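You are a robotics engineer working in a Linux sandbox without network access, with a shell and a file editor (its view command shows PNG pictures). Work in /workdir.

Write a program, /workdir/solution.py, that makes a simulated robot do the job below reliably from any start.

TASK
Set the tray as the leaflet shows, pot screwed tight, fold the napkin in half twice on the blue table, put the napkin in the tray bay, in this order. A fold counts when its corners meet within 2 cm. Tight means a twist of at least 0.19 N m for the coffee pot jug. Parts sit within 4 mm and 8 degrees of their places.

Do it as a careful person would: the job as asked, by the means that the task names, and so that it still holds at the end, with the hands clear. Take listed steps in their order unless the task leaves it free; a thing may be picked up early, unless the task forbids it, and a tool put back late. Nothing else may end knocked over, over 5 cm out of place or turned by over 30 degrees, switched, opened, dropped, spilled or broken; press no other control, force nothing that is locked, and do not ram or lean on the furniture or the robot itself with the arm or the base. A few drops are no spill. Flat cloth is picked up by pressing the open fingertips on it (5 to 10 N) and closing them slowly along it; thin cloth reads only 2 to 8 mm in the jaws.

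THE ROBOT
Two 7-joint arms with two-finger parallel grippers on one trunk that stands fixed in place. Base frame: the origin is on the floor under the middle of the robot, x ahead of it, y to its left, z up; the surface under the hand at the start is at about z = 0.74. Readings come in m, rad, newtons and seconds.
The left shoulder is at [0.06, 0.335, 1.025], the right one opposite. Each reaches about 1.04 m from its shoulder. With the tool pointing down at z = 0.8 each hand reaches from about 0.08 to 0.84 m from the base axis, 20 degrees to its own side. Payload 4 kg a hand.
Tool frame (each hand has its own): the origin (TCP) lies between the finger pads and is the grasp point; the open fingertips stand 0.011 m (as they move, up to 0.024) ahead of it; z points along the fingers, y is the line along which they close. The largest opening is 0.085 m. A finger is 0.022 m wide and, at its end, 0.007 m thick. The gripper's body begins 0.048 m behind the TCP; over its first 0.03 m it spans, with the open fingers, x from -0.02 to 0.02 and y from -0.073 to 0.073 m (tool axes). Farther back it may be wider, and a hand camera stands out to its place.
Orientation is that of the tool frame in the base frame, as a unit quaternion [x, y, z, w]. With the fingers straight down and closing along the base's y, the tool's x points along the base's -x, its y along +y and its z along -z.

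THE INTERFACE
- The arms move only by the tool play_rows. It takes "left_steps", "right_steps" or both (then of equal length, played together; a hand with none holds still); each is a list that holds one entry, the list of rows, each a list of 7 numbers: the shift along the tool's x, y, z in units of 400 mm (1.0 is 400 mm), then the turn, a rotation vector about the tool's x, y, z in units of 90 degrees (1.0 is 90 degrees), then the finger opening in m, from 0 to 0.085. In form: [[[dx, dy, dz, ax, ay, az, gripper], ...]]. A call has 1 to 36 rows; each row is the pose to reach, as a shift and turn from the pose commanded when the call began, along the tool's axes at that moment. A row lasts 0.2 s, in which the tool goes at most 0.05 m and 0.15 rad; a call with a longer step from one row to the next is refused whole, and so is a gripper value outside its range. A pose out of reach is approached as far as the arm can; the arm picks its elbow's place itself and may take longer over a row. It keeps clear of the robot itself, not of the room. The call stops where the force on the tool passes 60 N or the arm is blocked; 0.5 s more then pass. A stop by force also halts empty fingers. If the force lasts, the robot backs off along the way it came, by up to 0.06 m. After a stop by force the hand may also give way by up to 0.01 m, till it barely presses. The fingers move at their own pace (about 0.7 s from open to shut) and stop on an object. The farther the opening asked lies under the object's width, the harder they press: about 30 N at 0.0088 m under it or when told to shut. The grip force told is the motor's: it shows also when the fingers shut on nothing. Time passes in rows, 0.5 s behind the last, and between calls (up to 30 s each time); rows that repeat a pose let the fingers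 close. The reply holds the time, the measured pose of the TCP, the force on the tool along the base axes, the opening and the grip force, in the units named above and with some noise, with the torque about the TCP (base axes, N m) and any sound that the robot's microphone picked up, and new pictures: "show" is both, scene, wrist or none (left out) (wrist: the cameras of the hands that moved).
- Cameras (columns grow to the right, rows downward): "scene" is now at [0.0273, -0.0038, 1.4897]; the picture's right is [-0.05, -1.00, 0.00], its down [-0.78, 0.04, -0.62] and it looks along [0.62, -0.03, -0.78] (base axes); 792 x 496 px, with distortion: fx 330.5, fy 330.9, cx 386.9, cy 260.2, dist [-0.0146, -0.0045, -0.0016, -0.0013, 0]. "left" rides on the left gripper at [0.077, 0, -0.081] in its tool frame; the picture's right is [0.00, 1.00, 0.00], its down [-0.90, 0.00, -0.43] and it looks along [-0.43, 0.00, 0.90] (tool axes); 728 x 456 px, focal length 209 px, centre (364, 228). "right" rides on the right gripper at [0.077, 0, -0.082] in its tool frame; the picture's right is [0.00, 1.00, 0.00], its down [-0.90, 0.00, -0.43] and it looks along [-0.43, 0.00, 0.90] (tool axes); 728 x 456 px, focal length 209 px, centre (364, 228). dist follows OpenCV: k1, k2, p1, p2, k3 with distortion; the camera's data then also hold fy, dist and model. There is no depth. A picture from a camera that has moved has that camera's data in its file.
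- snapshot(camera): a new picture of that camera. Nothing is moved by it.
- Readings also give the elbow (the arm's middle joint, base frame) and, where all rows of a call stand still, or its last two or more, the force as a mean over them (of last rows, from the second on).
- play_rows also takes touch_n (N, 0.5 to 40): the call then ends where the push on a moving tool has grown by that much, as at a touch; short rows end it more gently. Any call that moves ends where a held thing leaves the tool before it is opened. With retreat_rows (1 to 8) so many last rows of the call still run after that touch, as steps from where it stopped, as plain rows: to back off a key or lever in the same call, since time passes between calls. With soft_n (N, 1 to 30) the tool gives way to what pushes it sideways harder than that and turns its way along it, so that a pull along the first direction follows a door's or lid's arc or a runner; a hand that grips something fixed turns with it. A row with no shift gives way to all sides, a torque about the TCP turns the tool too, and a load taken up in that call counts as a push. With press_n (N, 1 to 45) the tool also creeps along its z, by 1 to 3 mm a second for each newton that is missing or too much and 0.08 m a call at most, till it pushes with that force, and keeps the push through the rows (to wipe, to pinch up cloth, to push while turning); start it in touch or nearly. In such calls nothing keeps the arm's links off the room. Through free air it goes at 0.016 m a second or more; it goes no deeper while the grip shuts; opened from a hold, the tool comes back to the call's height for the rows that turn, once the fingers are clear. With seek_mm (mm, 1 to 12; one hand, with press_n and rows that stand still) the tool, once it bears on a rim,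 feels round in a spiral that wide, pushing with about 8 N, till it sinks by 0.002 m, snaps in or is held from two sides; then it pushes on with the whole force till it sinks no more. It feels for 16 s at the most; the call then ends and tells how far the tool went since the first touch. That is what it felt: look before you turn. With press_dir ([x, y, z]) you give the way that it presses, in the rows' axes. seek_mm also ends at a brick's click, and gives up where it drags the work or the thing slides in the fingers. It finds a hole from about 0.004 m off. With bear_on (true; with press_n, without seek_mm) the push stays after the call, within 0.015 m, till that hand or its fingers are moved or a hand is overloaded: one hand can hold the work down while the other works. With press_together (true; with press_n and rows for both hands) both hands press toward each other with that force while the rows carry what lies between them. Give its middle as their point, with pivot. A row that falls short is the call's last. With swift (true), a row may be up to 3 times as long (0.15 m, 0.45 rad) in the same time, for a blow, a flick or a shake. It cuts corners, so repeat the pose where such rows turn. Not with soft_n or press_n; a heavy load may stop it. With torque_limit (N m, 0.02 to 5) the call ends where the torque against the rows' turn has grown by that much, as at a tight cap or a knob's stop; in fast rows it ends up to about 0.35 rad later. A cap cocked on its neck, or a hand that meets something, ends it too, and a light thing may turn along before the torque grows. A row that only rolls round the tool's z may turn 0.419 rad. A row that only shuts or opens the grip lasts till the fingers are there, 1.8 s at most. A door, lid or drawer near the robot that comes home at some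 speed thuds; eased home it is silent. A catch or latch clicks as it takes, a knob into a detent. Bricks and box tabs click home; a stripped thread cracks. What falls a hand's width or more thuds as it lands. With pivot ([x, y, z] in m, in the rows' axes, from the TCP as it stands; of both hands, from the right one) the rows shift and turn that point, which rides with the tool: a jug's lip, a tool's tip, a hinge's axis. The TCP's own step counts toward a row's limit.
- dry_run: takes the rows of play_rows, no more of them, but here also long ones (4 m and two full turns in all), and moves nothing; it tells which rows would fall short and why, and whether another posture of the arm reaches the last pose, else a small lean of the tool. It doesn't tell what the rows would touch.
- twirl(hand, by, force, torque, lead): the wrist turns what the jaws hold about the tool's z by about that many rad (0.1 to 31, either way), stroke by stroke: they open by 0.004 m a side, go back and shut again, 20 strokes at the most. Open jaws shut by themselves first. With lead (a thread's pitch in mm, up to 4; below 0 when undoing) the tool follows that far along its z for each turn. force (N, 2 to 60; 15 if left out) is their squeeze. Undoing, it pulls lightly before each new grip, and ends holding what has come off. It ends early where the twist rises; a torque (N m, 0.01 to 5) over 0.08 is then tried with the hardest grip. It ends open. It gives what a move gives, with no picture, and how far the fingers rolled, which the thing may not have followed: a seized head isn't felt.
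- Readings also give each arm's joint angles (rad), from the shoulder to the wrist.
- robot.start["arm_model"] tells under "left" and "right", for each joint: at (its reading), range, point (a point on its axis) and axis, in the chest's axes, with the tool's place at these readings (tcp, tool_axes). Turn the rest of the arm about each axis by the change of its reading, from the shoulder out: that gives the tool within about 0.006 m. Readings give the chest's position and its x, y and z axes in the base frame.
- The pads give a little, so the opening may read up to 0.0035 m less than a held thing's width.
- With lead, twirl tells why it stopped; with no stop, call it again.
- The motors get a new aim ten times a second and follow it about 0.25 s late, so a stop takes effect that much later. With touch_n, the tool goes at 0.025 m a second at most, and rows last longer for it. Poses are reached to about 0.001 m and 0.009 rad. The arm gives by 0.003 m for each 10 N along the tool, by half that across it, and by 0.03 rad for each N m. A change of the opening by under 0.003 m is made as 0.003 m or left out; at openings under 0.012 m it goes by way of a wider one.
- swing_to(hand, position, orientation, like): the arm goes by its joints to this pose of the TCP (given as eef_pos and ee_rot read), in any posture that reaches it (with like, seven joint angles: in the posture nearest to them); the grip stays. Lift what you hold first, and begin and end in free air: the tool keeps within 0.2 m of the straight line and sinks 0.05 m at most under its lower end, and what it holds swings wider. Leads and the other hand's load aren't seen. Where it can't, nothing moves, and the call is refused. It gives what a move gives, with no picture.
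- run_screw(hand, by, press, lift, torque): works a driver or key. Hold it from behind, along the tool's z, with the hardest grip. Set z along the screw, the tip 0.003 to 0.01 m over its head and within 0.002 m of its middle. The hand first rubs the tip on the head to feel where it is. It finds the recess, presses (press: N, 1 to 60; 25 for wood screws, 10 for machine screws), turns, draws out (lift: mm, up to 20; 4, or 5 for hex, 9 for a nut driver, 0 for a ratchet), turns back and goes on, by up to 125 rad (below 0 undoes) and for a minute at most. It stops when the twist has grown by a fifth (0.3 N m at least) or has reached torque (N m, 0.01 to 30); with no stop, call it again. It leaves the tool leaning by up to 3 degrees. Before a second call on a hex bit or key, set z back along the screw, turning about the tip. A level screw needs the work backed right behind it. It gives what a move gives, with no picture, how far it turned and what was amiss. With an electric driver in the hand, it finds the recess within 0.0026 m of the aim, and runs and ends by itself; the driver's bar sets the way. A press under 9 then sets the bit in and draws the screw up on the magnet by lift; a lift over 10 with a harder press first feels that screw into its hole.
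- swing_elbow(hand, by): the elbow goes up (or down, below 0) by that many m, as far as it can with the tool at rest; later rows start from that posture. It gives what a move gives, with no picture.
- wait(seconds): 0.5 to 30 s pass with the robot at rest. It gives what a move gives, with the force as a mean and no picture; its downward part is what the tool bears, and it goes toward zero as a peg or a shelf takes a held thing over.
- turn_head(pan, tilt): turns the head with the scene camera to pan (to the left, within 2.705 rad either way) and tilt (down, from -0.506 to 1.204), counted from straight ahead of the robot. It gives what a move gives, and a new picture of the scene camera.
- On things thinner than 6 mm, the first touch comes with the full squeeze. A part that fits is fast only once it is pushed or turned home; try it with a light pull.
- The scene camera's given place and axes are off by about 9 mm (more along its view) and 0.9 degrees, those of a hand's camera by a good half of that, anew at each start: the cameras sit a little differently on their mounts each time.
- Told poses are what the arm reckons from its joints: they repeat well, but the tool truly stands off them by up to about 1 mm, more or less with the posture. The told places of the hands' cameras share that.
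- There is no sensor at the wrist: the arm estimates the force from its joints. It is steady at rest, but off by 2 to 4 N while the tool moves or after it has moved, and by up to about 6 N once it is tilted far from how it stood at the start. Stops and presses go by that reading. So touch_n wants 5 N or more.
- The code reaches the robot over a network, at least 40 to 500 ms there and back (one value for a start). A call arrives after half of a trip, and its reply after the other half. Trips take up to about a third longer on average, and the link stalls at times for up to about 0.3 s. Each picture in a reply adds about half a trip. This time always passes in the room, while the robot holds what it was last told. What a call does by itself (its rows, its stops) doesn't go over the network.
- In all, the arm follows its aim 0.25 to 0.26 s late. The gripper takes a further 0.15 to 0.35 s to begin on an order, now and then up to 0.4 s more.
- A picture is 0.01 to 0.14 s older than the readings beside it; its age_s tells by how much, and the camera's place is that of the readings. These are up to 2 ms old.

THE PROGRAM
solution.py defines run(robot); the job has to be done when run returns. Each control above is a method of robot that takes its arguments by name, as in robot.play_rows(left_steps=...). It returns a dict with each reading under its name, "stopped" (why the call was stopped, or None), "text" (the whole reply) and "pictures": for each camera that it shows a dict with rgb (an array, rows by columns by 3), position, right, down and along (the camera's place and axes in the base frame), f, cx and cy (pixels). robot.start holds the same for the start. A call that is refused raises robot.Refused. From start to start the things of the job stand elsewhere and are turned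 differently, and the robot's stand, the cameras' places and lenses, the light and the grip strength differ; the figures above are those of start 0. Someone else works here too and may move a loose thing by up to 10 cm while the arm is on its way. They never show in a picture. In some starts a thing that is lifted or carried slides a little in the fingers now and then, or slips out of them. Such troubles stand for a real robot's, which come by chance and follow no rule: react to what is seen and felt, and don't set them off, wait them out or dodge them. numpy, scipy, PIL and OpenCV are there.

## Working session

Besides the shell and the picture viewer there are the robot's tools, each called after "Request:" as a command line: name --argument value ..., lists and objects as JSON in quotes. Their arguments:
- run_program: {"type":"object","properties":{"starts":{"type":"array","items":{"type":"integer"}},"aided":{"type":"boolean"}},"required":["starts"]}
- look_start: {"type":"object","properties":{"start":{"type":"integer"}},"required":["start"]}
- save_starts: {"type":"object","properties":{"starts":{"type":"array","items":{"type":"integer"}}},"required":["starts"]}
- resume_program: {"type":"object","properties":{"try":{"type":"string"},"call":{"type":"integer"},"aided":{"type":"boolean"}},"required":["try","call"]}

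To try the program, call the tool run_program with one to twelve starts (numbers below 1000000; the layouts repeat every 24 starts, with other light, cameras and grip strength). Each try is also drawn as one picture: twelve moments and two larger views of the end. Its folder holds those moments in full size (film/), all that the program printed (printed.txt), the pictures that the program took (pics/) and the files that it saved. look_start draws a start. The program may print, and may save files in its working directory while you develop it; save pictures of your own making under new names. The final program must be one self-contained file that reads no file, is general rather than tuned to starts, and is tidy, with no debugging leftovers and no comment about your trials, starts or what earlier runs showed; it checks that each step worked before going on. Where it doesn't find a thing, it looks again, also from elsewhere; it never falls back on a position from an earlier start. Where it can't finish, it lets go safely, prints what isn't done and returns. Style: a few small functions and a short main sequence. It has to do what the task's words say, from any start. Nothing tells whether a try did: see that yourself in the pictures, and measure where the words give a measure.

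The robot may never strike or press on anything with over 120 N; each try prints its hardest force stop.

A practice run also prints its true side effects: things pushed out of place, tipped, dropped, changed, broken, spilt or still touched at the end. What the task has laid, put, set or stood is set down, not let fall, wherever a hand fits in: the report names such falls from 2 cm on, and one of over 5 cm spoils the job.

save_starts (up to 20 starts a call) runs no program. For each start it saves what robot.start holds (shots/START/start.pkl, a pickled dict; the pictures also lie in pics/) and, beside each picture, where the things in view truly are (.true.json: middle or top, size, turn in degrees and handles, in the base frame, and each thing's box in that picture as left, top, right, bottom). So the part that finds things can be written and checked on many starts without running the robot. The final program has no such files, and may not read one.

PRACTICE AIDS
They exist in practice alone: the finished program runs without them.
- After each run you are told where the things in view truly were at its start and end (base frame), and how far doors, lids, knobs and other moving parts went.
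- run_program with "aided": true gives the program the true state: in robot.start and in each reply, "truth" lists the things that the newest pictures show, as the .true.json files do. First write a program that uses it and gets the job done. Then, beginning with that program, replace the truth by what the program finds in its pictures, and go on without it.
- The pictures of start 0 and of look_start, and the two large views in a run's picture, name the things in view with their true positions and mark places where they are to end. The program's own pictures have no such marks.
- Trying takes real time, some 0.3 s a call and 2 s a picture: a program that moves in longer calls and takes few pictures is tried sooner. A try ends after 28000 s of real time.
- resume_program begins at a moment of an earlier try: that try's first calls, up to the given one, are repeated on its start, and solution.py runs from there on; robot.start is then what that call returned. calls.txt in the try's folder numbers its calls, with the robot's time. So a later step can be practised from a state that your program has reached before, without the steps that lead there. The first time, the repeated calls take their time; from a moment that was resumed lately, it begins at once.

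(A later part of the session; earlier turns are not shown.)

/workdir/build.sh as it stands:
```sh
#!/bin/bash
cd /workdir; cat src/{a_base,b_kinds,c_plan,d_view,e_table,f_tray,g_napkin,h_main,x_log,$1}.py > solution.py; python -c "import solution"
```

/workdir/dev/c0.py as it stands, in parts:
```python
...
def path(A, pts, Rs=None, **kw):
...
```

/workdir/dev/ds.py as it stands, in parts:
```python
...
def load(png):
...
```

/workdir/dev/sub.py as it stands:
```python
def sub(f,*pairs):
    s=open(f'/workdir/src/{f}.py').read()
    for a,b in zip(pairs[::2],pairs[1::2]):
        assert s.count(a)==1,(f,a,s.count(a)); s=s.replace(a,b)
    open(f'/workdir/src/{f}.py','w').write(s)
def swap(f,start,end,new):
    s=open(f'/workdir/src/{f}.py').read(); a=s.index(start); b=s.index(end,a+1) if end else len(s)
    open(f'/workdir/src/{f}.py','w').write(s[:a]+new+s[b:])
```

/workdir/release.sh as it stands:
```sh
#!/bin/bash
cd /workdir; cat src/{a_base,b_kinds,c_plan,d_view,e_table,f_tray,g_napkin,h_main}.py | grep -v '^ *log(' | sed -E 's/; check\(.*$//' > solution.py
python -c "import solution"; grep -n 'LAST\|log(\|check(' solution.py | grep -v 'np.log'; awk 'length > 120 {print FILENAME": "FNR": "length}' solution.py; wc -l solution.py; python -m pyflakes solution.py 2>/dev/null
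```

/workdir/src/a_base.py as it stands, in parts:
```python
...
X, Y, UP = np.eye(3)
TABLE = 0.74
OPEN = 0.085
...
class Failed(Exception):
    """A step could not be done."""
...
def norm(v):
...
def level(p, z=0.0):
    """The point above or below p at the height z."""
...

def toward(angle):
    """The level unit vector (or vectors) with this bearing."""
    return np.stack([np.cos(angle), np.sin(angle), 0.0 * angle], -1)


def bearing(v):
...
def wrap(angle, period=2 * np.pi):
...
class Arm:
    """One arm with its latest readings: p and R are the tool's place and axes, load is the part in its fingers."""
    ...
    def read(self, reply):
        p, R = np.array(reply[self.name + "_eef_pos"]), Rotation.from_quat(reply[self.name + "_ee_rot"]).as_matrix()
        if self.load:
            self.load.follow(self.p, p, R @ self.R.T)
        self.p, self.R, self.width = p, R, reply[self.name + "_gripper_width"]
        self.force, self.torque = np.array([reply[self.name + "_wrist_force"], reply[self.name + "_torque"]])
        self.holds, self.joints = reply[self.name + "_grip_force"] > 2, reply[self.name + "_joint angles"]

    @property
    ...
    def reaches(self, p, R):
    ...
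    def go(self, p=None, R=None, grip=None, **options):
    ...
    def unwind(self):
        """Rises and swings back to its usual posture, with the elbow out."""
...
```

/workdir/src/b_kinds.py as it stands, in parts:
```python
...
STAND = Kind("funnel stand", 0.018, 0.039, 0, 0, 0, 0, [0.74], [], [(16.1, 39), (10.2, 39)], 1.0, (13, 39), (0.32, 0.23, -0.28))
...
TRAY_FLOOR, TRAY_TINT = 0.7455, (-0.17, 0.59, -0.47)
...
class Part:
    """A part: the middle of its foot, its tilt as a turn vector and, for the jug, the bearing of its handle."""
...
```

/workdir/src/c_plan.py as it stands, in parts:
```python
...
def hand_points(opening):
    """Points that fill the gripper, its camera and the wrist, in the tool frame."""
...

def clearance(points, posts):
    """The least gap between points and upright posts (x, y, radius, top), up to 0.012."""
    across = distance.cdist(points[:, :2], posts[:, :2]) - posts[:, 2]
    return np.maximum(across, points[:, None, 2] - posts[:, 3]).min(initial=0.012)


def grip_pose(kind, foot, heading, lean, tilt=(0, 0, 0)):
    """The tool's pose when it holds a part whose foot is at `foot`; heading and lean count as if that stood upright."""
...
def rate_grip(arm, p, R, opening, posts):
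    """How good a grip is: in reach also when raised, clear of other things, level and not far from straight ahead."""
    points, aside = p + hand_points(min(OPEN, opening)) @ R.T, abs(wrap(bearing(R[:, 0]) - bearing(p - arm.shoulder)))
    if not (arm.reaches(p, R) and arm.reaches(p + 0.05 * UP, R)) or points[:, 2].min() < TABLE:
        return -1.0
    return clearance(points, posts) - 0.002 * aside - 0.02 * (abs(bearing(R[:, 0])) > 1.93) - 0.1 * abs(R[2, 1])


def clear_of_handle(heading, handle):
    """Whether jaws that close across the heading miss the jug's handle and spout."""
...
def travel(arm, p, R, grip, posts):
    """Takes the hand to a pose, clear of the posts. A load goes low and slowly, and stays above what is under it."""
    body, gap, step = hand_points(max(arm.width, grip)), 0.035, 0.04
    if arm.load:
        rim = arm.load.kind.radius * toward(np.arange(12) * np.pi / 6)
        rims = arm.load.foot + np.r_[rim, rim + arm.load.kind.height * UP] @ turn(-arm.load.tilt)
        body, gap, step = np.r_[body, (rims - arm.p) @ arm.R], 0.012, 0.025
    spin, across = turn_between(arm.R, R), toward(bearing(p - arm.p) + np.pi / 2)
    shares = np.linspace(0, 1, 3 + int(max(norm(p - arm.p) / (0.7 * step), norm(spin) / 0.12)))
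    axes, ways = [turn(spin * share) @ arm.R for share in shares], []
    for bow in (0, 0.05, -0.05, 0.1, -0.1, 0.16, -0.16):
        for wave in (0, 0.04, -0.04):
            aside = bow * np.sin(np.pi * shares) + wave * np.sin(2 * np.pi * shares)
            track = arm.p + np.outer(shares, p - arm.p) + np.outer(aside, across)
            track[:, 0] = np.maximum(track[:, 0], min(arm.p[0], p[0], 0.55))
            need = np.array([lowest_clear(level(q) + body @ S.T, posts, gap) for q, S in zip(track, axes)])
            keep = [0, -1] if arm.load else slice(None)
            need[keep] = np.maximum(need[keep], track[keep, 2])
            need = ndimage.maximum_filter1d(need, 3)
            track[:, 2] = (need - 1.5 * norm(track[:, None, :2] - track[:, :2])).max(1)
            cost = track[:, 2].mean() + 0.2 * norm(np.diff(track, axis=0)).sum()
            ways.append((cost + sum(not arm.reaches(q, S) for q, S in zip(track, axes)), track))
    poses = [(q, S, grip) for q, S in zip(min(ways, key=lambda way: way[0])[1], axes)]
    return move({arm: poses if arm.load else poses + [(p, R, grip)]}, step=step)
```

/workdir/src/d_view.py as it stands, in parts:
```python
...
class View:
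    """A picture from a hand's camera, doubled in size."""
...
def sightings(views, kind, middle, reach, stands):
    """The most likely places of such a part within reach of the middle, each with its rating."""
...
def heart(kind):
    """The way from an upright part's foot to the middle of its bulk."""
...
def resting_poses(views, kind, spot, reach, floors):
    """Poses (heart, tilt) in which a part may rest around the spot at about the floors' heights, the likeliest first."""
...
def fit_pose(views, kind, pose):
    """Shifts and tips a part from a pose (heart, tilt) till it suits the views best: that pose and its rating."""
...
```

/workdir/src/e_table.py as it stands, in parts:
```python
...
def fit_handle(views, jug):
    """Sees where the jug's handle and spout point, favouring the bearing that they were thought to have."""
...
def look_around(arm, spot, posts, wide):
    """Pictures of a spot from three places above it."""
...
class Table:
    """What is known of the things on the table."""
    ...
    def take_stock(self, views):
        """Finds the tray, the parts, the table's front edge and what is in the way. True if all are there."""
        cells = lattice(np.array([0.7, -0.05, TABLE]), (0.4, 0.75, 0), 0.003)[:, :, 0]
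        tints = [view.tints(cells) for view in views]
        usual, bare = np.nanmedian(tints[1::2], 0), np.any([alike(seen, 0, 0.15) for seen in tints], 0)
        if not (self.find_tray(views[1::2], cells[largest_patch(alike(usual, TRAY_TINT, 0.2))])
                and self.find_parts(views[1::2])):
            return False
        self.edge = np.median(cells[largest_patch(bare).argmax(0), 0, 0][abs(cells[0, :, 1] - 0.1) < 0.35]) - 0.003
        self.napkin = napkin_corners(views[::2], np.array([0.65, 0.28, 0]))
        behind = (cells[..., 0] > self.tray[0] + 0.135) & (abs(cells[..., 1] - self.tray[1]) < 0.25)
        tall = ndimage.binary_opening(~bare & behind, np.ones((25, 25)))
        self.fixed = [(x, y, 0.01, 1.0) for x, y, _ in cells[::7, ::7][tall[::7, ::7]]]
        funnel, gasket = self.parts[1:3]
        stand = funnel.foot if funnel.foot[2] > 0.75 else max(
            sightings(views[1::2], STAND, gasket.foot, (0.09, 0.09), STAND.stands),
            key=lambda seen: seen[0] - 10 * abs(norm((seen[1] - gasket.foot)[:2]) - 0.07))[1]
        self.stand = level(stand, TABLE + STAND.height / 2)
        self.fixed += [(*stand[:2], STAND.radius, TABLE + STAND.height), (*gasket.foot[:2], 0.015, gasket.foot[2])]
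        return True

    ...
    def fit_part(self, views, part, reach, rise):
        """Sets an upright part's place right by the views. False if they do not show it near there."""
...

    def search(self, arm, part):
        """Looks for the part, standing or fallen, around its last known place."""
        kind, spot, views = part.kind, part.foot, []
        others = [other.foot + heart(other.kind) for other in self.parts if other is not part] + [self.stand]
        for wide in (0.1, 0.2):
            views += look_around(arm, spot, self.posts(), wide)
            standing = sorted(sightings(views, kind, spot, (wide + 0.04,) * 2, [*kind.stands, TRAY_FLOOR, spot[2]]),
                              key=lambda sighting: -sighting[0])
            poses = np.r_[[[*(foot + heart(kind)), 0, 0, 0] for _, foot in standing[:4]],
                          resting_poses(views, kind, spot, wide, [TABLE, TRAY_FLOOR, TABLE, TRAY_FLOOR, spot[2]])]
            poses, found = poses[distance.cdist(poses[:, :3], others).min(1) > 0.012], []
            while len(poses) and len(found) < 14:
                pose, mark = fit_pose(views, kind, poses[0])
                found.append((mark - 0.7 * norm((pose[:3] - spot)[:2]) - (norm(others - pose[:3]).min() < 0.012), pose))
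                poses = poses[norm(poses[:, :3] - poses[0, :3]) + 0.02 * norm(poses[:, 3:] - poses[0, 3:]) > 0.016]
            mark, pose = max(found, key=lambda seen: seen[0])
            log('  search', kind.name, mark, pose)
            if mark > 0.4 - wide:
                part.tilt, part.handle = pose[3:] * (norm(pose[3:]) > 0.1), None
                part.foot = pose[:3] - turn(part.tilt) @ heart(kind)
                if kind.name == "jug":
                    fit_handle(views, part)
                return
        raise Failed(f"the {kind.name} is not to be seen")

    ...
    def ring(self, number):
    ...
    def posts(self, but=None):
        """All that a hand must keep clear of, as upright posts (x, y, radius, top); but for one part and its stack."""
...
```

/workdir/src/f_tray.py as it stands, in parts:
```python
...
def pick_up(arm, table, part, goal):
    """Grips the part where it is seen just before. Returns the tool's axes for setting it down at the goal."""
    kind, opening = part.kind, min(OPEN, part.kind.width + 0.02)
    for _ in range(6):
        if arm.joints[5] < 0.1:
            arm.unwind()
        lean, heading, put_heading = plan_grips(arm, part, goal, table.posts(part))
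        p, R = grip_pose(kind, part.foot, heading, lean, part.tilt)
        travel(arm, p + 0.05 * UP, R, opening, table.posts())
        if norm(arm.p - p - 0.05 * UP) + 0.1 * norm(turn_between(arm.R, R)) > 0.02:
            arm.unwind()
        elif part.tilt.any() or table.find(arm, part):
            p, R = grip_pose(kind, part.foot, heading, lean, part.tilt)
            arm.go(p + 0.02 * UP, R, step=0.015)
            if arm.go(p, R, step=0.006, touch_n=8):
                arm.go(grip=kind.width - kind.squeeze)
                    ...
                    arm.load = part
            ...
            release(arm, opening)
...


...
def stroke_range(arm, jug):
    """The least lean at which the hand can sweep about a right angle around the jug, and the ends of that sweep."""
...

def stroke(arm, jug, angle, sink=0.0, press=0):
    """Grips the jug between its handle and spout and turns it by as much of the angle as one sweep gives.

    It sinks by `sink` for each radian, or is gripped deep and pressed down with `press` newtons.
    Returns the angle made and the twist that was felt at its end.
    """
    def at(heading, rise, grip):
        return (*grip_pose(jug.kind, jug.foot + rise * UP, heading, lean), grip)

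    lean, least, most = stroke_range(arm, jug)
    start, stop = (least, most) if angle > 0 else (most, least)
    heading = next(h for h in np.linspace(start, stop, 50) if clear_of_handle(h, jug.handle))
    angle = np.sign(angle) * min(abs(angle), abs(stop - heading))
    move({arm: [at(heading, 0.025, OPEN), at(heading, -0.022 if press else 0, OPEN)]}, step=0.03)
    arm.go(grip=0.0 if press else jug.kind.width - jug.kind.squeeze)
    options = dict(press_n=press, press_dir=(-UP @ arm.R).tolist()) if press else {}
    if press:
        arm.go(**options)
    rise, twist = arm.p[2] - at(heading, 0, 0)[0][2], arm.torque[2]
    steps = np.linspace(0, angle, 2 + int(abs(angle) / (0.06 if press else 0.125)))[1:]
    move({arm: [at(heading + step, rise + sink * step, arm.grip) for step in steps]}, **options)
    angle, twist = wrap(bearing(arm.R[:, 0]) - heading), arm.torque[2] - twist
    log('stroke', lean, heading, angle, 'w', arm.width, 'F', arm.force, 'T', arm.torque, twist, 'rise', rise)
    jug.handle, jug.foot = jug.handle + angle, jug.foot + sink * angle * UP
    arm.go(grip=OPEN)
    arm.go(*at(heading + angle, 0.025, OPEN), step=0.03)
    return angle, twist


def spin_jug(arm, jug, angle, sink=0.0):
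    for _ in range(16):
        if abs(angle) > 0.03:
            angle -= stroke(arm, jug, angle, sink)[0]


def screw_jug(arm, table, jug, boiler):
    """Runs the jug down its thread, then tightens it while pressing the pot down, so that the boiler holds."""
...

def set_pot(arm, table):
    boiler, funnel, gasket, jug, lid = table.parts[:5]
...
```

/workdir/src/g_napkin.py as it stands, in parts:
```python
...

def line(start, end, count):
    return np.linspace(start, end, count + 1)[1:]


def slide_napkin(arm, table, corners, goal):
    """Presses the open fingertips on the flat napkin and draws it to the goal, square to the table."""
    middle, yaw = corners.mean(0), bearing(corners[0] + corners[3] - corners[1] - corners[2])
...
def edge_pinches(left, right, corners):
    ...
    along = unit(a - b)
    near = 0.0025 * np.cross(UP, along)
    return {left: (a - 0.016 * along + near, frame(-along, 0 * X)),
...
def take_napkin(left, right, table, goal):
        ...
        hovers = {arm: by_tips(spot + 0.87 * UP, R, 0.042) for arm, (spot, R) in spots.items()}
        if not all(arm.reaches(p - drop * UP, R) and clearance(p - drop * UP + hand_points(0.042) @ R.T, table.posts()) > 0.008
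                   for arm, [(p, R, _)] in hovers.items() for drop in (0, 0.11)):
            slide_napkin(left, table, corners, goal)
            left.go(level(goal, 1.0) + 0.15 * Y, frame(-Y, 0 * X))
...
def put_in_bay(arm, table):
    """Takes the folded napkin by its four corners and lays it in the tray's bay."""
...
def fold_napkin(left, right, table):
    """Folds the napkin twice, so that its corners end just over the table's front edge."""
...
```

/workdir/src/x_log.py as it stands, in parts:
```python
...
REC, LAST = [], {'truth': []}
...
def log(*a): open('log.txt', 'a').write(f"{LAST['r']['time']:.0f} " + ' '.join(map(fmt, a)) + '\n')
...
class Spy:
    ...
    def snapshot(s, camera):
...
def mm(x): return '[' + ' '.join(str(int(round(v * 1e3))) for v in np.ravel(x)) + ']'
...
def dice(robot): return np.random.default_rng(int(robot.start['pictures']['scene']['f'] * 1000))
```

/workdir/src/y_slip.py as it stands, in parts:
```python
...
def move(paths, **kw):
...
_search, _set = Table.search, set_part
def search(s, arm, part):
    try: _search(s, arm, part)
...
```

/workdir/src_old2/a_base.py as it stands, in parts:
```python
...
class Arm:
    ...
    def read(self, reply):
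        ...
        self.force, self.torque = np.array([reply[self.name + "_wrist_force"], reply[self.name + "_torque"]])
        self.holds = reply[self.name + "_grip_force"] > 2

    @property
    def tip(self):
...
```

```bash
cd /workdir; grep -v "  fit\|handle" runs/050_start1032/log.txt | cut -c1-170 | sed -n 1,110p
```

```text
56   search boiler 0.5083 [0.871 0.01 0.771 0.003 -0.014 0]
56     ERR search boiler [1.1 1.1 0.8] tilt 0 0 true-tray [150 259 -5.5] tray [0.5 0.3 0]
56     ERR find boiler [1.1 1.1 0.8] tilt 0 0 true-tray [150 259 -5.5] tray [0.5 0.3 0]
71     ERR find boiler [0.6 0.6 0.8] tilt 0 0 true-tray [150 259 -5.5] tray [0.5 0.3 0]
75 grip boiler lean 0.6 h 0.3491 0.3491 w 0.0008 True
78   held boiler 0.4719 [3.6 1.9 0]
78     ERR find_held boiler [0.2 0.1 0.7] tilt 1 1 true-tray [53 138 26.5] tray [0.2 1.1 0]
84 down boiler high 0.0018 F [1.6 -0.2 2.2] True
85     ERR find boiler [0.9 0.3 0.2] tilt 0 0 true-tray [52 138 0.5] tray [0.2 1.1 0]
85 off boiler [0.2 -0.8 0.7]
90     ERR find funnel [0.7 -0.1 -0] tilt 0 0 true-tray [-190 95 9] tray [0.2 1.1 0]
95 grip funnel lean 0.2 h 0.6981 0.3491 w -0.0008 True
99 DROPPED
109   search funnel 0.3727 [0.778 -0.112 0.804 -0.05 -0.162 0]
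109     ERR search funnel [0.095 0.033 0.032] tilt 10 62 true-tray [-35 104 -10] tray [0.2 1.1 0]
109 off funnel [11.6 -2.8 6.4]
126 grip funnel lean 0.2 h -0.3491 0.3491 w 0.0004 True
129   held funnel 0.381 [-20.8 -7.3 0]
129     ERR find_held funnel [0.092 0.036 0.094] tilt 0 62 true-tray [-35 104 -10] tray [0.6 0.5 0]
134 down funnel high 0.0182 F [1.7 -0.2 1.2] True
135   held funnel 0.3173 [0.9 0.5 0]
135     ERR find_held funnel [0.087 0.033 0.037] tilt 0 62 true-tray [-35 104 -10] tray [0.7 0.7 0]
139 down funnel high 0.0099 F [2.7 -0.1 2.5] True
141     ERR find funnel [0.084 0.034 0.016] tilt 0 62 true-tray [-35 104 -10] tray [0.7 0.7 0]
141 off funnel [-3.7 -0.3 -9.8]
144     ERR find funnel [0.076 0.031 0.016] tilt 0 62 true-tray [-35 104 -10] tray [0.7 0.7 0]
148 grip funnel lean 0.2 h 0.3491 0.3491 w 0.0072 True
159   search funnel 0.4098 [0.761 -0.117 0.797 -0.208 0.366 0]
159     ERR search funnel [0.072 0.027 0.026] tilt 24 62 true-tray [-35 104 -10] tray [0.7 0.7 0]
175 grip funnel lean 0.6 h 0.5236 0.3491 w 0.0088 True
185   search funnel 0.4278 [0.761 -0.118 0.809 -0.313 0.341 0]
185     ERR search funnel [0.072 0.024 0.038] tilt 27 62 true-tray [-35 104 -10] tray [0.7 0.7 0]
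202 grip funnel lean 0.6 h 0.6981 0.3491 w -0.0068 True
213   search funnel 0.406 [0.762 -0.113 0.816 -0.109 0.434 0]
213     ERR search funnel [0.072 0.032 0.045] tilt 26 62 true-tray [-35 104 -10] tray [0.7 0.7 0]
230 grip funnel lean 0.6 h 0.1745 0.3491 w -0.0048 False
240   search funnel 0.3891 [0.764 -0.112 0.819 0.095 0.383 0]
240     ERR search funnel [0.075 0.035 0.048] tilt 23 62 true-tray [-35 104 -10] tray [0.7 0.7 0]
259 grip funnel lean 0.6 h -0.1745 0.3491 w -0.0048 False
270   search funnel 0.3804 [0.763 -0.112 0.816 -0.311 0.548 0]
270     ERR search funnel [0.072 0.03 0.047] tilt 36 62 true-tray [-35 104 -10] tray [0.7 0.7 0]
286 grip funnel lean 0.8 h 0.5236 0.3491 w -0.0048 False
296   search funnel 0.381 [0.764 -0.113 0.816 0.169 0.514 0]
296     ERR search funnel [0.073 0.035 0.046] tilt 31 62 true-tray [-35 104 -10] tray [0.7 0.7 0]
296 FAILED the funnel could not be gripped
316     ERR find gasket [0.6 -0.7 0] tilt 0 0 true-tray [-190 25 13.5] tray [0.7 0.7 0]
320 grip gasket lean 0.2 h 0.6981 0 w -0.002 True
323 DROPPED
333   search gasket 0.627 [0.607 -0.19 0.764 -0.076 0.131 0]
333     ERR search gasket [0.8 -0.3 1.2] tilt 9 0 true-tray [-114 60 14.5] tray [0.7 0.7 0]
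333 off gasket [-0.166 -0.079 -0.048]
349 grip gasket lean 0.2 h 0.5236 0 w -0.0032 True
351 NOT OK right [-0.149 -0.064 -0.073] [-0.16 1.04 -0.87 1.37 0.87 1.05 -0.38] stopped in row 3 (right hand): the held thing left the tool; the commanded pose is now the
361   search gasket 0.5796 [0.607 -0.19 0.764 -0.052 0.125 0]
361     ERR search gasket [0.3 0.1 1.2] tilt 8 0 true-tray [-113 60 14.5] tray [0.7 0.7 0]
361 off gasket [-0.166 -0.079 -0.048]
378 grip gasket lean 0.2 h 0.3491 0 w -0.0048 False
389   search gasket 0.6744 [0.602 -0.19 0.761 0.006 -1.06 0]
389     ERR search gasket [0.5 0.5 1.3] tilt 61 60 true-tray [-119 59 11.5] tray [0.7 0.7 0]
409 grip gasket lean 0.4602 h -3.142 0 w -0.0028 True
417   held gasket 0.4679 [0 0 0]
417     ERR find_held gasket [-0.3 1 0.2] tilt 0 3 true-tray [54 138 102.5] tray [0.1 0.4 0]
422 down gasket high 0.0083 F [-0.5 0.4 3.6] True
423   held gasket 0.4814 [0 0 0]
423     ERR find_held gasket [0.1 1 0.6] tilt 0 3 true-tray [52 137 99.5] tray [0.3 0.4 0]
428 down gasket high 0.0078 F [0.6 1.4 3.9] True
430   held gasket 0.4658 [-2.1 -10.8 0]
430     ERR find_held gasket [0.2 0.6 -0.1] tilt 0 2 true-tray [52 138 100.5] tray [0.3 0.1 0]
435 down gasket high 0.0084 F [1.2 -1.9 3] True
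436     ERR find gasket [0.2 -0.1 4.1] tilt 0 12 true-tray [55 140 67.5] tray [0.3 0.1 0]
436 off gasket [2.4 1.2 8.1]
454     ERR find gasket [1.4 0.3 4.1] tilt 0 12 true-tray [55 140 67.5] tray [0.3 0.1 0]
458 grip gasket lean 0.2 h 0 -0.1745 w -0.004 True
459 NOT OK right [1.8 2.2 -1.7] [0.16 1.19 -0.78 0.57 0.82 1.36 -0.59] stopped in row 3 (right hand): the held thing left the tool; the commanded pose is now the measured
470   search gasket 0.6577 [0.775 -0.109 0.817 -0.032 0.18 0]
470     ERR search gasket [1.3 0.8 1.3] tilt 10 12 true-tray [54 140 67.5] tray [0.3 0.1 0]
470 off gasket [1.9 2 5.3]
484 grip gasket lean 0.4 h 0 -0.1745 w -0.0024 True
486   held gasket 0.466 [5.1 27.3 0]
486     ERR find_held gasket [-0.5 0.7 0.9] tilt 0 2 true-tray [53 138 98.5] tray [0.4 0.6 0]
491 down gasket high 0.0068 F [-1.1 -1.4 1.6] True
492   held gasket 0.4497 [9.6 14.4 0]
492     ERR find_held gasket [0.2 0.5 0.9] tilt 0 2 true-tray [52 138 99.5] tray [0.2 0.3 0]
497 down gasket high 0.0074 F [-0.8 -2 3.5] True
499   held gasket 0.4543 [0.006 0.037 0]
499     ERR find_held gasket [-0.5 0.2 1] tilt 0 2 true-tray [53 138 99.5] tray [0.1 -0 0]
504 down gasket high 0.0076 F [1 -0.3 3.7] True
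506     ERR find gasket [1.1 0.1 3.5] tilt 0 12 true-tray [53 139 67.5] tray [0.1 -0 0]
506 off gasket [1.3 0.3 7.5]
509     ERR find gasket [2.4 0.1 3.5] tilt 0 12 true-tray [53 139 67.5] tray [0.1 -0 0]
513 grip gasket lean 0.2 h -0.1745 -0.1745 w -0.0036 True
515   held gasket 0.3184 [0.016 0.057 0]
515     ERR find_held gasket [2.8 0.9 6.3] tilt 4 13 true-tray [51 139 96.5] tray [0.5 0.4 0]
517   held gasket 0.3854 [0.005 0.042 0]
517     ERR find_held gasket [0.9 0.9 4.2] tilt 0 10 true-tray [51 138 96.5] tray [0.5 0.8 0]
522 down gasket high 0.0093 F [0 -1.1 1.5] True
523   held gasket 0.3578 [-0.012 0.08 0]
523     ERR find_held gasket [0.7 0.1 2.9] tilt 5 14 true-tray [51 138 95.5] tray [0.6 0 0]
525   held gasket 0.4577 [-0.007 0.064 0]
525     ERR find_held gasket [-0 0.9 1.4] tilt 4 9 true-tray [52 137 99.5] tray [0.2 0.3 0]
527   held gasket 0.4844 [-0.042 0.008 0]
527     ERR find_held gasket [-0.3 0.8 2] tilt 0 5 true-tray [53 139 98.5] tray [-0 0.2 0]
532 down gasket high 0.0074 F [-0.1 -2.5 3.9] True
533     ERR find gasket [0.8 0.1 3.7] tilt 0 12 true-tray [54 137 67.5] tray [-0 0.2 0]
533 off gasket [2 -1.6 7.7]
536     ERR find gasket [1.5 -0.2 3.7] tilt 0 12 true-tray [54 137 67.5] tray [-0 0.2 0]
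541 grip gasket lean 0.2 h -0.1745 -0.1745 w -0.0036 True
542   held gasket 0.3019 [6.2 27 0]
542     ERR find_held gasket [3 0.7 9.4] tilt 0 12 true-tray [52 139 96.5] tray [0.4 0.3 0]
546 down gasket high 0.0138 F [0.2 1.5 0.1] True
```

```bash
cd /workdir; python - <<'E'
import json,glob
for d in sorted(glob.glob('runs/049_*')):
    r=json.load(open(d+'/rec.json')); out=[]
    for x in r:
        if x['tag'] in('screw_jug','point_handle'):
            T={t['name']:t for t in x['truth']}
            if 'coffee pot jug' in T and 'coffee pot boiler' in T: out.append(f"{x['tag'][0]}{(T['coffee pot jug']['yaw']-T['coffee pot boiler']['yaw'])%360:.0f}/{T['coffee pot boiler']['yaw']:.0f}")
    print(d[-4:],*out, [l.split()[-3] for l in open(d+'/log.txt') if 'stroke' in l and float(l.split()[-1])<-0.01])
print(T['coffee pot jug'])
E
grep -h "search funnel" runs/050_*/log.txt | grep -v ERR; grep -h -c "NOT OK" runs/050_*/log.txt; grep -h "NOT OK" runs/050_start10{33,37,38,39,40,43,44}/log.txt | cut -c1-200
```

```text
1010 s341/-136 s310/-144 p311/-180 p310/58 p310/58 p310/-34 p310/-40 ['0.42', '0.44']
1011 s224/-146 s181/-152 s181/169 p182/130 p182/178 p182/178 p182/94 p181/87 ['0.31', '0.2', '0.53']
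1012 s353/-96 s326/-112 p326/-152 p325/34 p325/34 p326/-54 p326/-58 ['0.44', '0.64']
1017 s306/145 s276/129 p276/93 p276/93 p276/1 p276/-7 ['0.39', '0.67']
1024 s304/144 s262/139 p262/98 p262/98 p262/8 ['0.77', '0.37']
1026 s149/-151 s108/-151 s99/-179 p100/144 p103/-105 p103/-105 p103/171 p104/164 ['0.01', '0.72', '0.5']
1029 s109/-26 s86/-46 p86/-87 p86/-87 p87/-171 p87/-175 ['0.44', '0.62']
1030 s39/-38 s10/-46 s10/-80 p9/-116 p10/-15 p10/-15 p9/-93 ['0.39', '0.26', '0.48']
{'name': 'coffee pot jug', 'centre': [0.724, -0.073, 0.838], 'size': [0.112, 0.073, 0.07], 'yaw': -84.0, 'tilt': 0, 'foot_top_z': [0.803, 0.873]}
109   search funnel 0.3727 [0.778 -0.112 0.804 -0.05 -0.162 0]
159   search funnel 0.4098 [0.761 -0.117 0.797 -0.208 0.366 0]
185   search funnel 0.4278 [0.761 -0.118 0.809 -0.313 0.341 0]
213   search funnel 0.406 [0.762 -0.113 0.816 -0.109 0.434 0]
240   search funnel 0.3891 [0.764 -0.112 0.819 0.095 0.383 0]
270   search funnel 0.3804 [0.763 -0.112 0.816 -0.311 0.548 0]
296   search funnel 0.381 [0.764 -0.113 0.816 0.169 0.514 0]
90   search funnel 0.3884 [0.656 -0.16 0.768 1.024 0.344 0]
76   search funnel 0.4164 [0.485 -0.215 0.762 -1.068 -0.067 0]
131   search funnel 0.3734 [0.78 -0.043 0.756 2.836 0.457 0]
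80   search funnel 0.6576 [0.597 -0.089 0.782 0.004 0.029 0]
122   search funnel 0.3684 [0.495 -0.083 0.763 -1.245 -0.555 0]
81   search funnel 0.578 [0.587 -0.155 0.767 0.008 0.802 0]
5
2
5
2
4
1
1
1
228 NOT OK right [-0.116 0.045 -0.065] [0.2 0.84 -0.69 1.74 1.46 0.84 1.04] stopped in row 5 (right hand): the held thing left the tool; the commanded pose is now the measured one
306 NOT OK right [-0.5 0.1 -11.4] [0.16 1.18 -0.74 0.49 0.64 1.56 0.74] None
201 NOT OK right [-0.7 -2 -9.8] [-0.2 1.12 -1.16 0.97 0.97 1.51 0.44] None
311 NOT OK right [2.6 -0.2 26.1] [0.28 1.26 -0.51 0.43 0.88 1.5 -1.56] None
312 NOT OK right [-0.004 0 -0.037] [0.36 1.25 -0.45 0.04 0.85 1.76 -1.33] None
322 NOT OK right [-0.1 -0.6 17.8] [0.29 1.27 -0.47 0.43 0.84 1.49 -1.56] None
324 NOT OK right [0 0.5 -18.6] [0.26 1.29 -0.44 0.6 0.86 1.31 -1.68] None
190 NOT OK right [-0.145 -0.058 -0.042] [-0.35 0.98 -1.07 2.09 1.88 0.99 0.66] stopped in row 8 (right hand): the held thing left the tool; the commanded pose is now the measured one
363 NOT OK right [-3 0.9 -15.2] [0.08 1.15 -0.77 0.58 0.7 1.55 -0.5] None
190 NOT OK right [-0.5 -0.5 -8.7] [0.23 1.15 -0.65 0.51 0.55 1.48 0.46] None
273 NOT OK right [-6.8 4.5 5.6] [0.52 0.78 0.56 1.93 1.61 -0.87 -0.92] None
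277 NOT OK right [5.6 -7.3 -1.8] [0.31 1.08 0.61 1.2 1.85 -1.12 -1.25] None
299 NOT OK right [-0.7 0.2 -20.2] [0.35 1.18 1.43 0.14 1.76 -1.84 -3.07] None
274 NOT OK right [-3 0.9 -16.1] [0.2 1.23 -1.1 0.55 1.08 1.57 -0.8] None
252 NOT OK right [-1.5 -0.2 -14.1] [0.12 1.12 -0.53 0.58 0.47 1.52 -0.42] None
194 NOT OK right [-0.4 -1.5 -10.9] [0.17 1.09 -0.25 0.57 0.09 1.29 0.57] None
```

```bash
cd /workdir; grep -n "clearance(" src/*.py; python - <<'E'
import sys; sys.path.insert(0,'dev')
from sub import *
swap('f_tray','def screw_jug','def set_pot','''def reach_over(arm, table, jug, direction):
    """Brings the open hand just above the jug, with its camera as far to that side as it goes."""
    lean, least, most = stroke_range(arm, jug)
    pose = grip_pose(jug.kind, jug.foot + 0.03 * UP, np.clip(direction, least, most), lean)
    if norm((arm.p - jug.foot)[:2]) > 0.03 or arm.wrist_flipped:
        travel(arm, *pose, OPEN, table.posts())
    arm.go(*pose, OPEN)


def screw_jug(arm, table, jug, boiler):
    """Runs the jug down its thread, then tightens it while pressing the pot down, so that the boiler holds."""
    reach_over(arm, table, jug, bearing(arm.R[:, 0]))
    spin_jug(arm, jug, 12.2, sink=0.0005)
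    firm_strokes = 0
    for _ in range(8):
        table.fit_part([View(arm)], jug, 0.003, 0.003)
        jug.foot = level((jug.foot + table.ring(0)) / 2, boiler.foot[2] + 0.057)
        firm_strokes += stroke(arm, jug, 0.8, press=18)[1] > 0.28
        if firm_strokes == 3:
            return
    raise Failed("the jug is not tight")


def point_handle(arm, table, jug, direction, within):
    """Turns the whole pot till its handle points that way; only clockwise, which cannot loosen the jug."""
    for _ in range(6):
        reach_over(arm, table, jug, direction)
        fit_handle([View(arm)], jug)
        if abs(wrap(direction - jug.handle)) < within:
            return
        spin_jug(arm, jug, (jug.handle - direction) % (2 * np.pi))
    raise Failed("the pot's handle does not point as the leaflet shows")


''')
swap('f_tray','def stroke(','def reach_over','''def stroke(arm, jug, angle, sink=0.0, press=0):
    """Grips the jug between its handle and spout and turns it clockwise by as much of the angle as one sweep gives.

    It sinks by `sink` for each radian, or is gripped deep and pressed down with `press` newtons.
    Returns the angle made and the twist that was felt at its end.
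    """
    def at(heading, rise, grip):
        return (*grip_pose(jug.kind, jug.foot + rise * UP, heading, lean), grip)

    lean, least, most = stroke_range(arm, jug)
    heading = next(h for h in np.linspace(most, least, 50) if clear_of_handle(h, jug.handle))
    angle = min(angle, heading - least)
    move({arm: [at(heading, 0.025, OPEN), at(heading, -0.022 if press else 0, OPEN)]}, step=0.03)
    arm.go(grip=0.0 if press else jug.kind.width - jug.kind.squeeze)
    options = dict(press_n=press, press_dir=(-UP @ arm.R).tolist()) if press else {}
    if press:
        arm.go(**options)
    rise, twist = arm.p[2] - at(heading, 0, 0)[0][2], arm.torque[2]
    steps = line(0, angle, 1 + int(angle / (0.06 if press else 0.125)))
    move({arm: [at(heading - step, rise - sink * step, arm.grip) for step in steps]}, **options)
    angle, twist = wrap(heading - bearing(arm.R[:, 0])), arm.torque[2] - twist
    log('stroke', lean, heading, angle, 'w', arm.width, 'F', arm.force, 'T', arm.torque, twist, 'rise', rise)
    jug.handle, jug.foot = jug.handle - angle, jug.foot - sink * angle * UP
    arm.go(grip=OPEN)
    for rise in (0.015, 0.025):
        arm.go(*at(heading - angle, rise, OPEN), step=0.03)
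    return angle, twist


def spin_jug(arm, jug, angle, sink=0.0):
    for _ in range(16):
        if angle > 0.03:
            angle -= stroke(arm, jug, angle, sink)[0]


''')
sub('f_tray','''        if arm.joints[5] < 0.1:
            arm.unwind()
''','')
sub('a_base','''        self.holds, self.joints = reply[self.name + "_grip_force"] > 2, reply[self.name + "_joint angles"]
''','''        self.holds = reply[self.name + "_grip_force"] > 2
        self.wrist_flipped = reply[self.name + "_joint angles"][5] < 0.1
''','''def toward(angle):''','''def line(start, end, count):
    """So many even steps from the start to the end."""
    return np.linspace(start, end, count + 1)[1:]


def toward(angle):''')
sub('g_napkin','''def line(start, end, count):
    return np.linspace(start, end, count + 1)[1:]


''','','''        if not all(arm.reaches(p - drop * UP, R) and clearance(p - drop * UP + hand_points(0.042) @ R.T, table.posts()) > 0.008
                   for arm, [(p, R, _)] in hovers.items() for drop in (0, 0.11)):
''','''        poses = [(arm, p - drop * UP, R) for arm, [(p, R, _)] in hovers.items() for drop in (0, 0.11)]
        if not all(arm.reaches(p, R) and clearances(p + hand_points(0.042) @ R.T, table.posts()).min() > 0.008
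                   for arm, p, R in poses):
''',"near = 0.0025 * np.cross(UP, along)","near = V.get('near', 0.0025) * np.cross(UP, along)")
sub('c_plan','''def clearance(points, posts):
    """The least gap between points and upright posts (x, y, radius, top), up to 0.012."""''','''def clearances(points, posts):
    """The least gap between each point and upright posts (x, y, radius, top), up to 0.012."""''',
'.min(initial=0.012)','.min(1, initial=0.012)',
'''    return clearance(points, posts) - 0.002 * aside - 0.02 * (abs(bearing(R[:, 0])) > 1.93) - 0.1 * abs(R[2, 1])
''','''    awkward = 0.002 * aside + 0.02 * (abs(bearing(R[:, 0])) > 1.93) + 0.1 * abs(R[2, 1])
    return clearances(points, posts).min() - awkward
''','''    body, gap, step = hand_points(max(arm.width, grip)), 0.035, 0.04
''','''    if arm.wrist_flipped and not arm.load:
        arm.unwind()
    body, gap, step = hand_points(max(arm.width, grip)), 0.035, 0.04
''')
swap('e_table','    def search(','            mark, pose = max(found','''    def search(self, arm, part):
        """Looks for the part, standing or fallen, around its last known place."""
        kind, spot, views = part.kind, part.foot, []
        others = [other for other in [*self.parts, self.stand] if other is not part]
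        others = np.array([(*other.foot[:2], other.kind.radius, other.foot[2] + other.kind.height) for other in others])
        for wide in (0.1, 0.2):
            views += look_around(arm, spot, self.posts(), wide)
            standing = sorted(sightings(views, kind, spot, (wide + 0.04,) * 2, [*kind.stands, TRAY_FLOOR, spot[2]]),
                              key=lambda sighting: -sighting[0])
            poses, found = resting_poses(views, kind, spot, wide, [TABLE, TRAY_FLOOR, TABLE, TRAY_FLOOR, spot[2]]), []
            poses = np.r_[[[*(foot + heart(kind)), 0, 0, 0] for _, foot in standing[:4]],
                          poses[clearances(poses[:, :3], others) > -0.003]]
            while len(poses) and len(found) < 14:
                pose, mark = fit_pose(views, kind, poses[0])
                inside_other = clearances(pose[None, :3], others)[0] < -0.003
                found.append((mark - 0.7 * norm((pose[:3] - spot)[:2]) - 0.25 * inside_other, pose))
                poses = poses[norm(poses[:, :3] - poses[0, :3]) + 0.02 * norm(poses[:, 3:] - poses[0, 3:]) > 0.016]
''')
sub('e_table','self.stand = level(stand, TABLE + STAND.height / 2)','self.stand = Part(STAND, level(stand, TABLE))')
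E
cat dev/f5.py; cat dev/f3.py | head -40
```

```text
src/c_plan.py:20:def clearance(points, posts):
src/c_plan.py:38:    return clearance(points, posts) - 0.002 * aside - 0.02 * (abs(bearing(R[:, 0])) > 1.93) - 0.1 * abs(R[2, 1])
src/g_napkin.py:157:        if not all(arm.reaches(p - drop * UP, R) and clearance(p - drop * UP + hand_points(0.042) @ R.T, table.posts()) > 0.008
from f3 import *
cnt=0
for tag,m,rs,C,others in samples():
    cnt+=1
    if cnt%2!=int(sys.argv[1]) or (sys.argv[2:] and m['kind'] not in sys.argv[2:]): continue
    if m['truth']['tilt']<7 and m['attempt']==1: continue
    V=views_of(rs); k=KN[m['kind']]; t0=time.time(); L=[]
    calls=[]
    def la(*a):
        calls.append(1)
        if len(calls)>1: raise Failed()
        return V
    G['look_around']=la; G['log']=lambda *a:L.append(a); G['LAST']={'truth':[]}
    T=Table.__new__(Table); T.posts=lambda:0; T.stand=others[-1]; p=Part(k,level(m['spot'],.81)); O={}
    for r in rs:
        for n,f,t in tparts(r):
            if norm(t['centre']-C)>.002: O[n,round(f[0],2)]=Part(KN[n],f)
    T.parts=[p,*O.values()]
    try: T.search(None,p); ok=True
    except Failed: ok=False
    pose=L[0][3]; e=err(k,pose[:3]-turn(pose[3:])@heart(k),pose[3:],m)
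    print(tag,k.name,m['truth']['tilt'],'OK' if e[0]<5 and abs(e[1])<12 else 'BAD','acc' if ok else 'REJ',f'{L[0][2]:.2f} {e[0]:.0f}/{e[1]:.0f}',f"h{np.degrees(wrap(p.handle-np.radians(m['truth']['yaw']))):.0f}" if p.handle is not None else '',flush=True)
from f1 import *
def samples():
    for run in sorted(glob.glob('runs/048_start*')):
        R=records(run); n0=len(json.load(open(run+'/rec.json'))); assert len(R)==n0
        for i,m in enumerate(json.load(open(run+'/meta.json'))):
            rs=R[m['n']:m['n']+3]; C=np.array(m['truth']['centre']); O={}
            for r in rs:
                for t in r['truth']:
                    if t['name'] in NAMES and norm(t['centre']-C)>.002: O[t['name'],round(t['centre'][0],2),round(t['centre'][1],2)]=t['centre']
            yield f'{run[-2:]}.{i}',m,rs,C,list(O.values())+[level(m['stand'],.76)]
def err(k,foot,tilt,m):
    d=foot+turn(tilt)@UP*k.height/2-m['truth']['centre']
    return max(0,norm(d)-(.010 if k.name=='jug' else 0))*1e3,np.degrees(np.arccos(turn(tilt)[2,2]))-m['truth']['tilt']
if __name__=='__main__':
  cnt=0
  for j,(tag,m,rs,C,others) in enumerate(samples()):
    if m['truth']['tilt']<7 or m['truth']['tilt']>140: continue
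    cnt+=1
    if cnt%2!=int(sys.argv[1]) or (sys.argv[2:] and m['kind'] not in sys.argv[2:]): continue
    V=views_of(rs); k=KN[m['kind']]; spot=np.array(m['spot']); t0=time.time()
    seen=sorted([s for s in sightings(V,k,spot,(.14,.14),[.74,.7455]) if norm((np.array(others)-s[1])[:,:2]).min()>.02],key=lambda s:-s[0])
    s=f"{tag} {k.name} tilt {m['truth']['tilt']} moved {norm((C-spot)[:2])*1e3:.0f} | upright {seen[0][0]:.2f} e{err(k,seen[0][1],np.zeros(3),m)[0]:.0f}"
    if m['truth']['tilt']>6:
        P=resting_poses(V,k,spot,.1,[.74,.7455],others)+[np.r_[s[1]+heart(k),0,0,0] for s in seen[:2]]
        F=sorted([(a-0.7*norm((f+turn(t)@heart(k)-spot)[:2]),f,t) for a,f,t in [fit_fallen(V,k,p) for p in P]],key=lambda f:-f[0]); E=[err(k,*f[1:],m) for f in F]; ok=[e[0]<6 and abs(e[1])<12 for e in E]
        s+=f" | {'OK ' if ok[0] else 'BAD'} "+' '.join(f"{F[i][0]:.2f}/{E[i][0]:.0f}/{E[i][1]:.0f}" for i in [0]+[i for i in range(len(F)) if ok[i]!=ok[0]][:1])+f' {time.time()-t0:.0f}s'
        i=ok.index(True) if any(ok) else 0; os.makedirs('v/f',exist_ok=True); mont(draw(V,k,*F[i][1:]),f'v/f/{tag}.png',3)
    print(s,flush=True)
```

```bash
cd /workdir; sed -i 's/T.stand=others\[-1\]/T.stand=Part(STAND,level(others[-1],.74))/' dev/f5.py; cat > src/y_quick.py <<'E'
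V = {}
_pat = pat
def probe(arm, tag):
    arm.robot.snapshot(camera=arm.name); t = [t for t in LAST['truth'] if t['name'] == 'napkin']
    if not t: return
    C = np.array(t[0]['own_corners'])[LAST['order']]; D = C - C.mean(0); S = int(1e3 * max(norm(a - b) for a in C for b in C))
    log(f"{tag} S={S} x{mm(D[:, 0])} y{mm(D[:, 1])} z{mm(C[:, 2] - TABLE)} over{mm(LAST['edge'] - C[:, 0].mean())} top {t[0]['top_z']}")
def pat(arm, spot, R):
    probe(arm, 'P0'); _pat(arm, spot, R); probe(arm, 'P1')
    if spot[2] < 0.743: _pat(arm, spot + V['second'], R); probe(arm, 'P2')
def run(robot):
    d = dice(robot); V.update(near=[0.0005, 0.0012][d.integers(2)], second=[np.array([-0.011, -0.008, 0]), np.array([-0.011, 0.0, 0])][d.integers(2)]); print(V, end=' ')
    robot = Spy(robot); left, right = Arm(robot, 'left'), Arm(robot, 'right'); log(V)
    try:
        table = Table(left, right); LAST['edge'] = table.edge
        fold_napkin(left, right, table)
        put_in_bay(right, table)
    except Failed as e: print('FAILED', e)
E
./build.sh y_quick; (timeout 550 python dev/f5.py 0 funnel gasket > v/f3a.txt & timeout 550 python dev/f5.py 1 funnel gasket > v/f3b.txt; wait); cat v/f3a.txt v/f3b.txt
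```

```text
60.3 gasket 0 OK acc 0.88 1/2 
61.2 funnel 62 OK acc 0.34 3/3 
62.1 funnel 62 OK acc 0.34 2/0 
63.3 gasket 26 OK acc 0.58 1/1 
65.3 gasket 0 OK acc 0.74 1/9 
60.2 funnel 62 BAD REJ 0.28 24/-12 
61.3 gasket 52 OK acc 0.64 1/-6 
62.2 gasket 33 OK acc 0.63 1/0 
63.2 funnel 62 OK acc 0.45 2/-1 
64.2 gasket 0 OK acc 0.78 1/2 
65.2 funnel 62 OK acc 0.39 3/0 
65.4 gasket 18 OK acc 0.78 2/-7 
```

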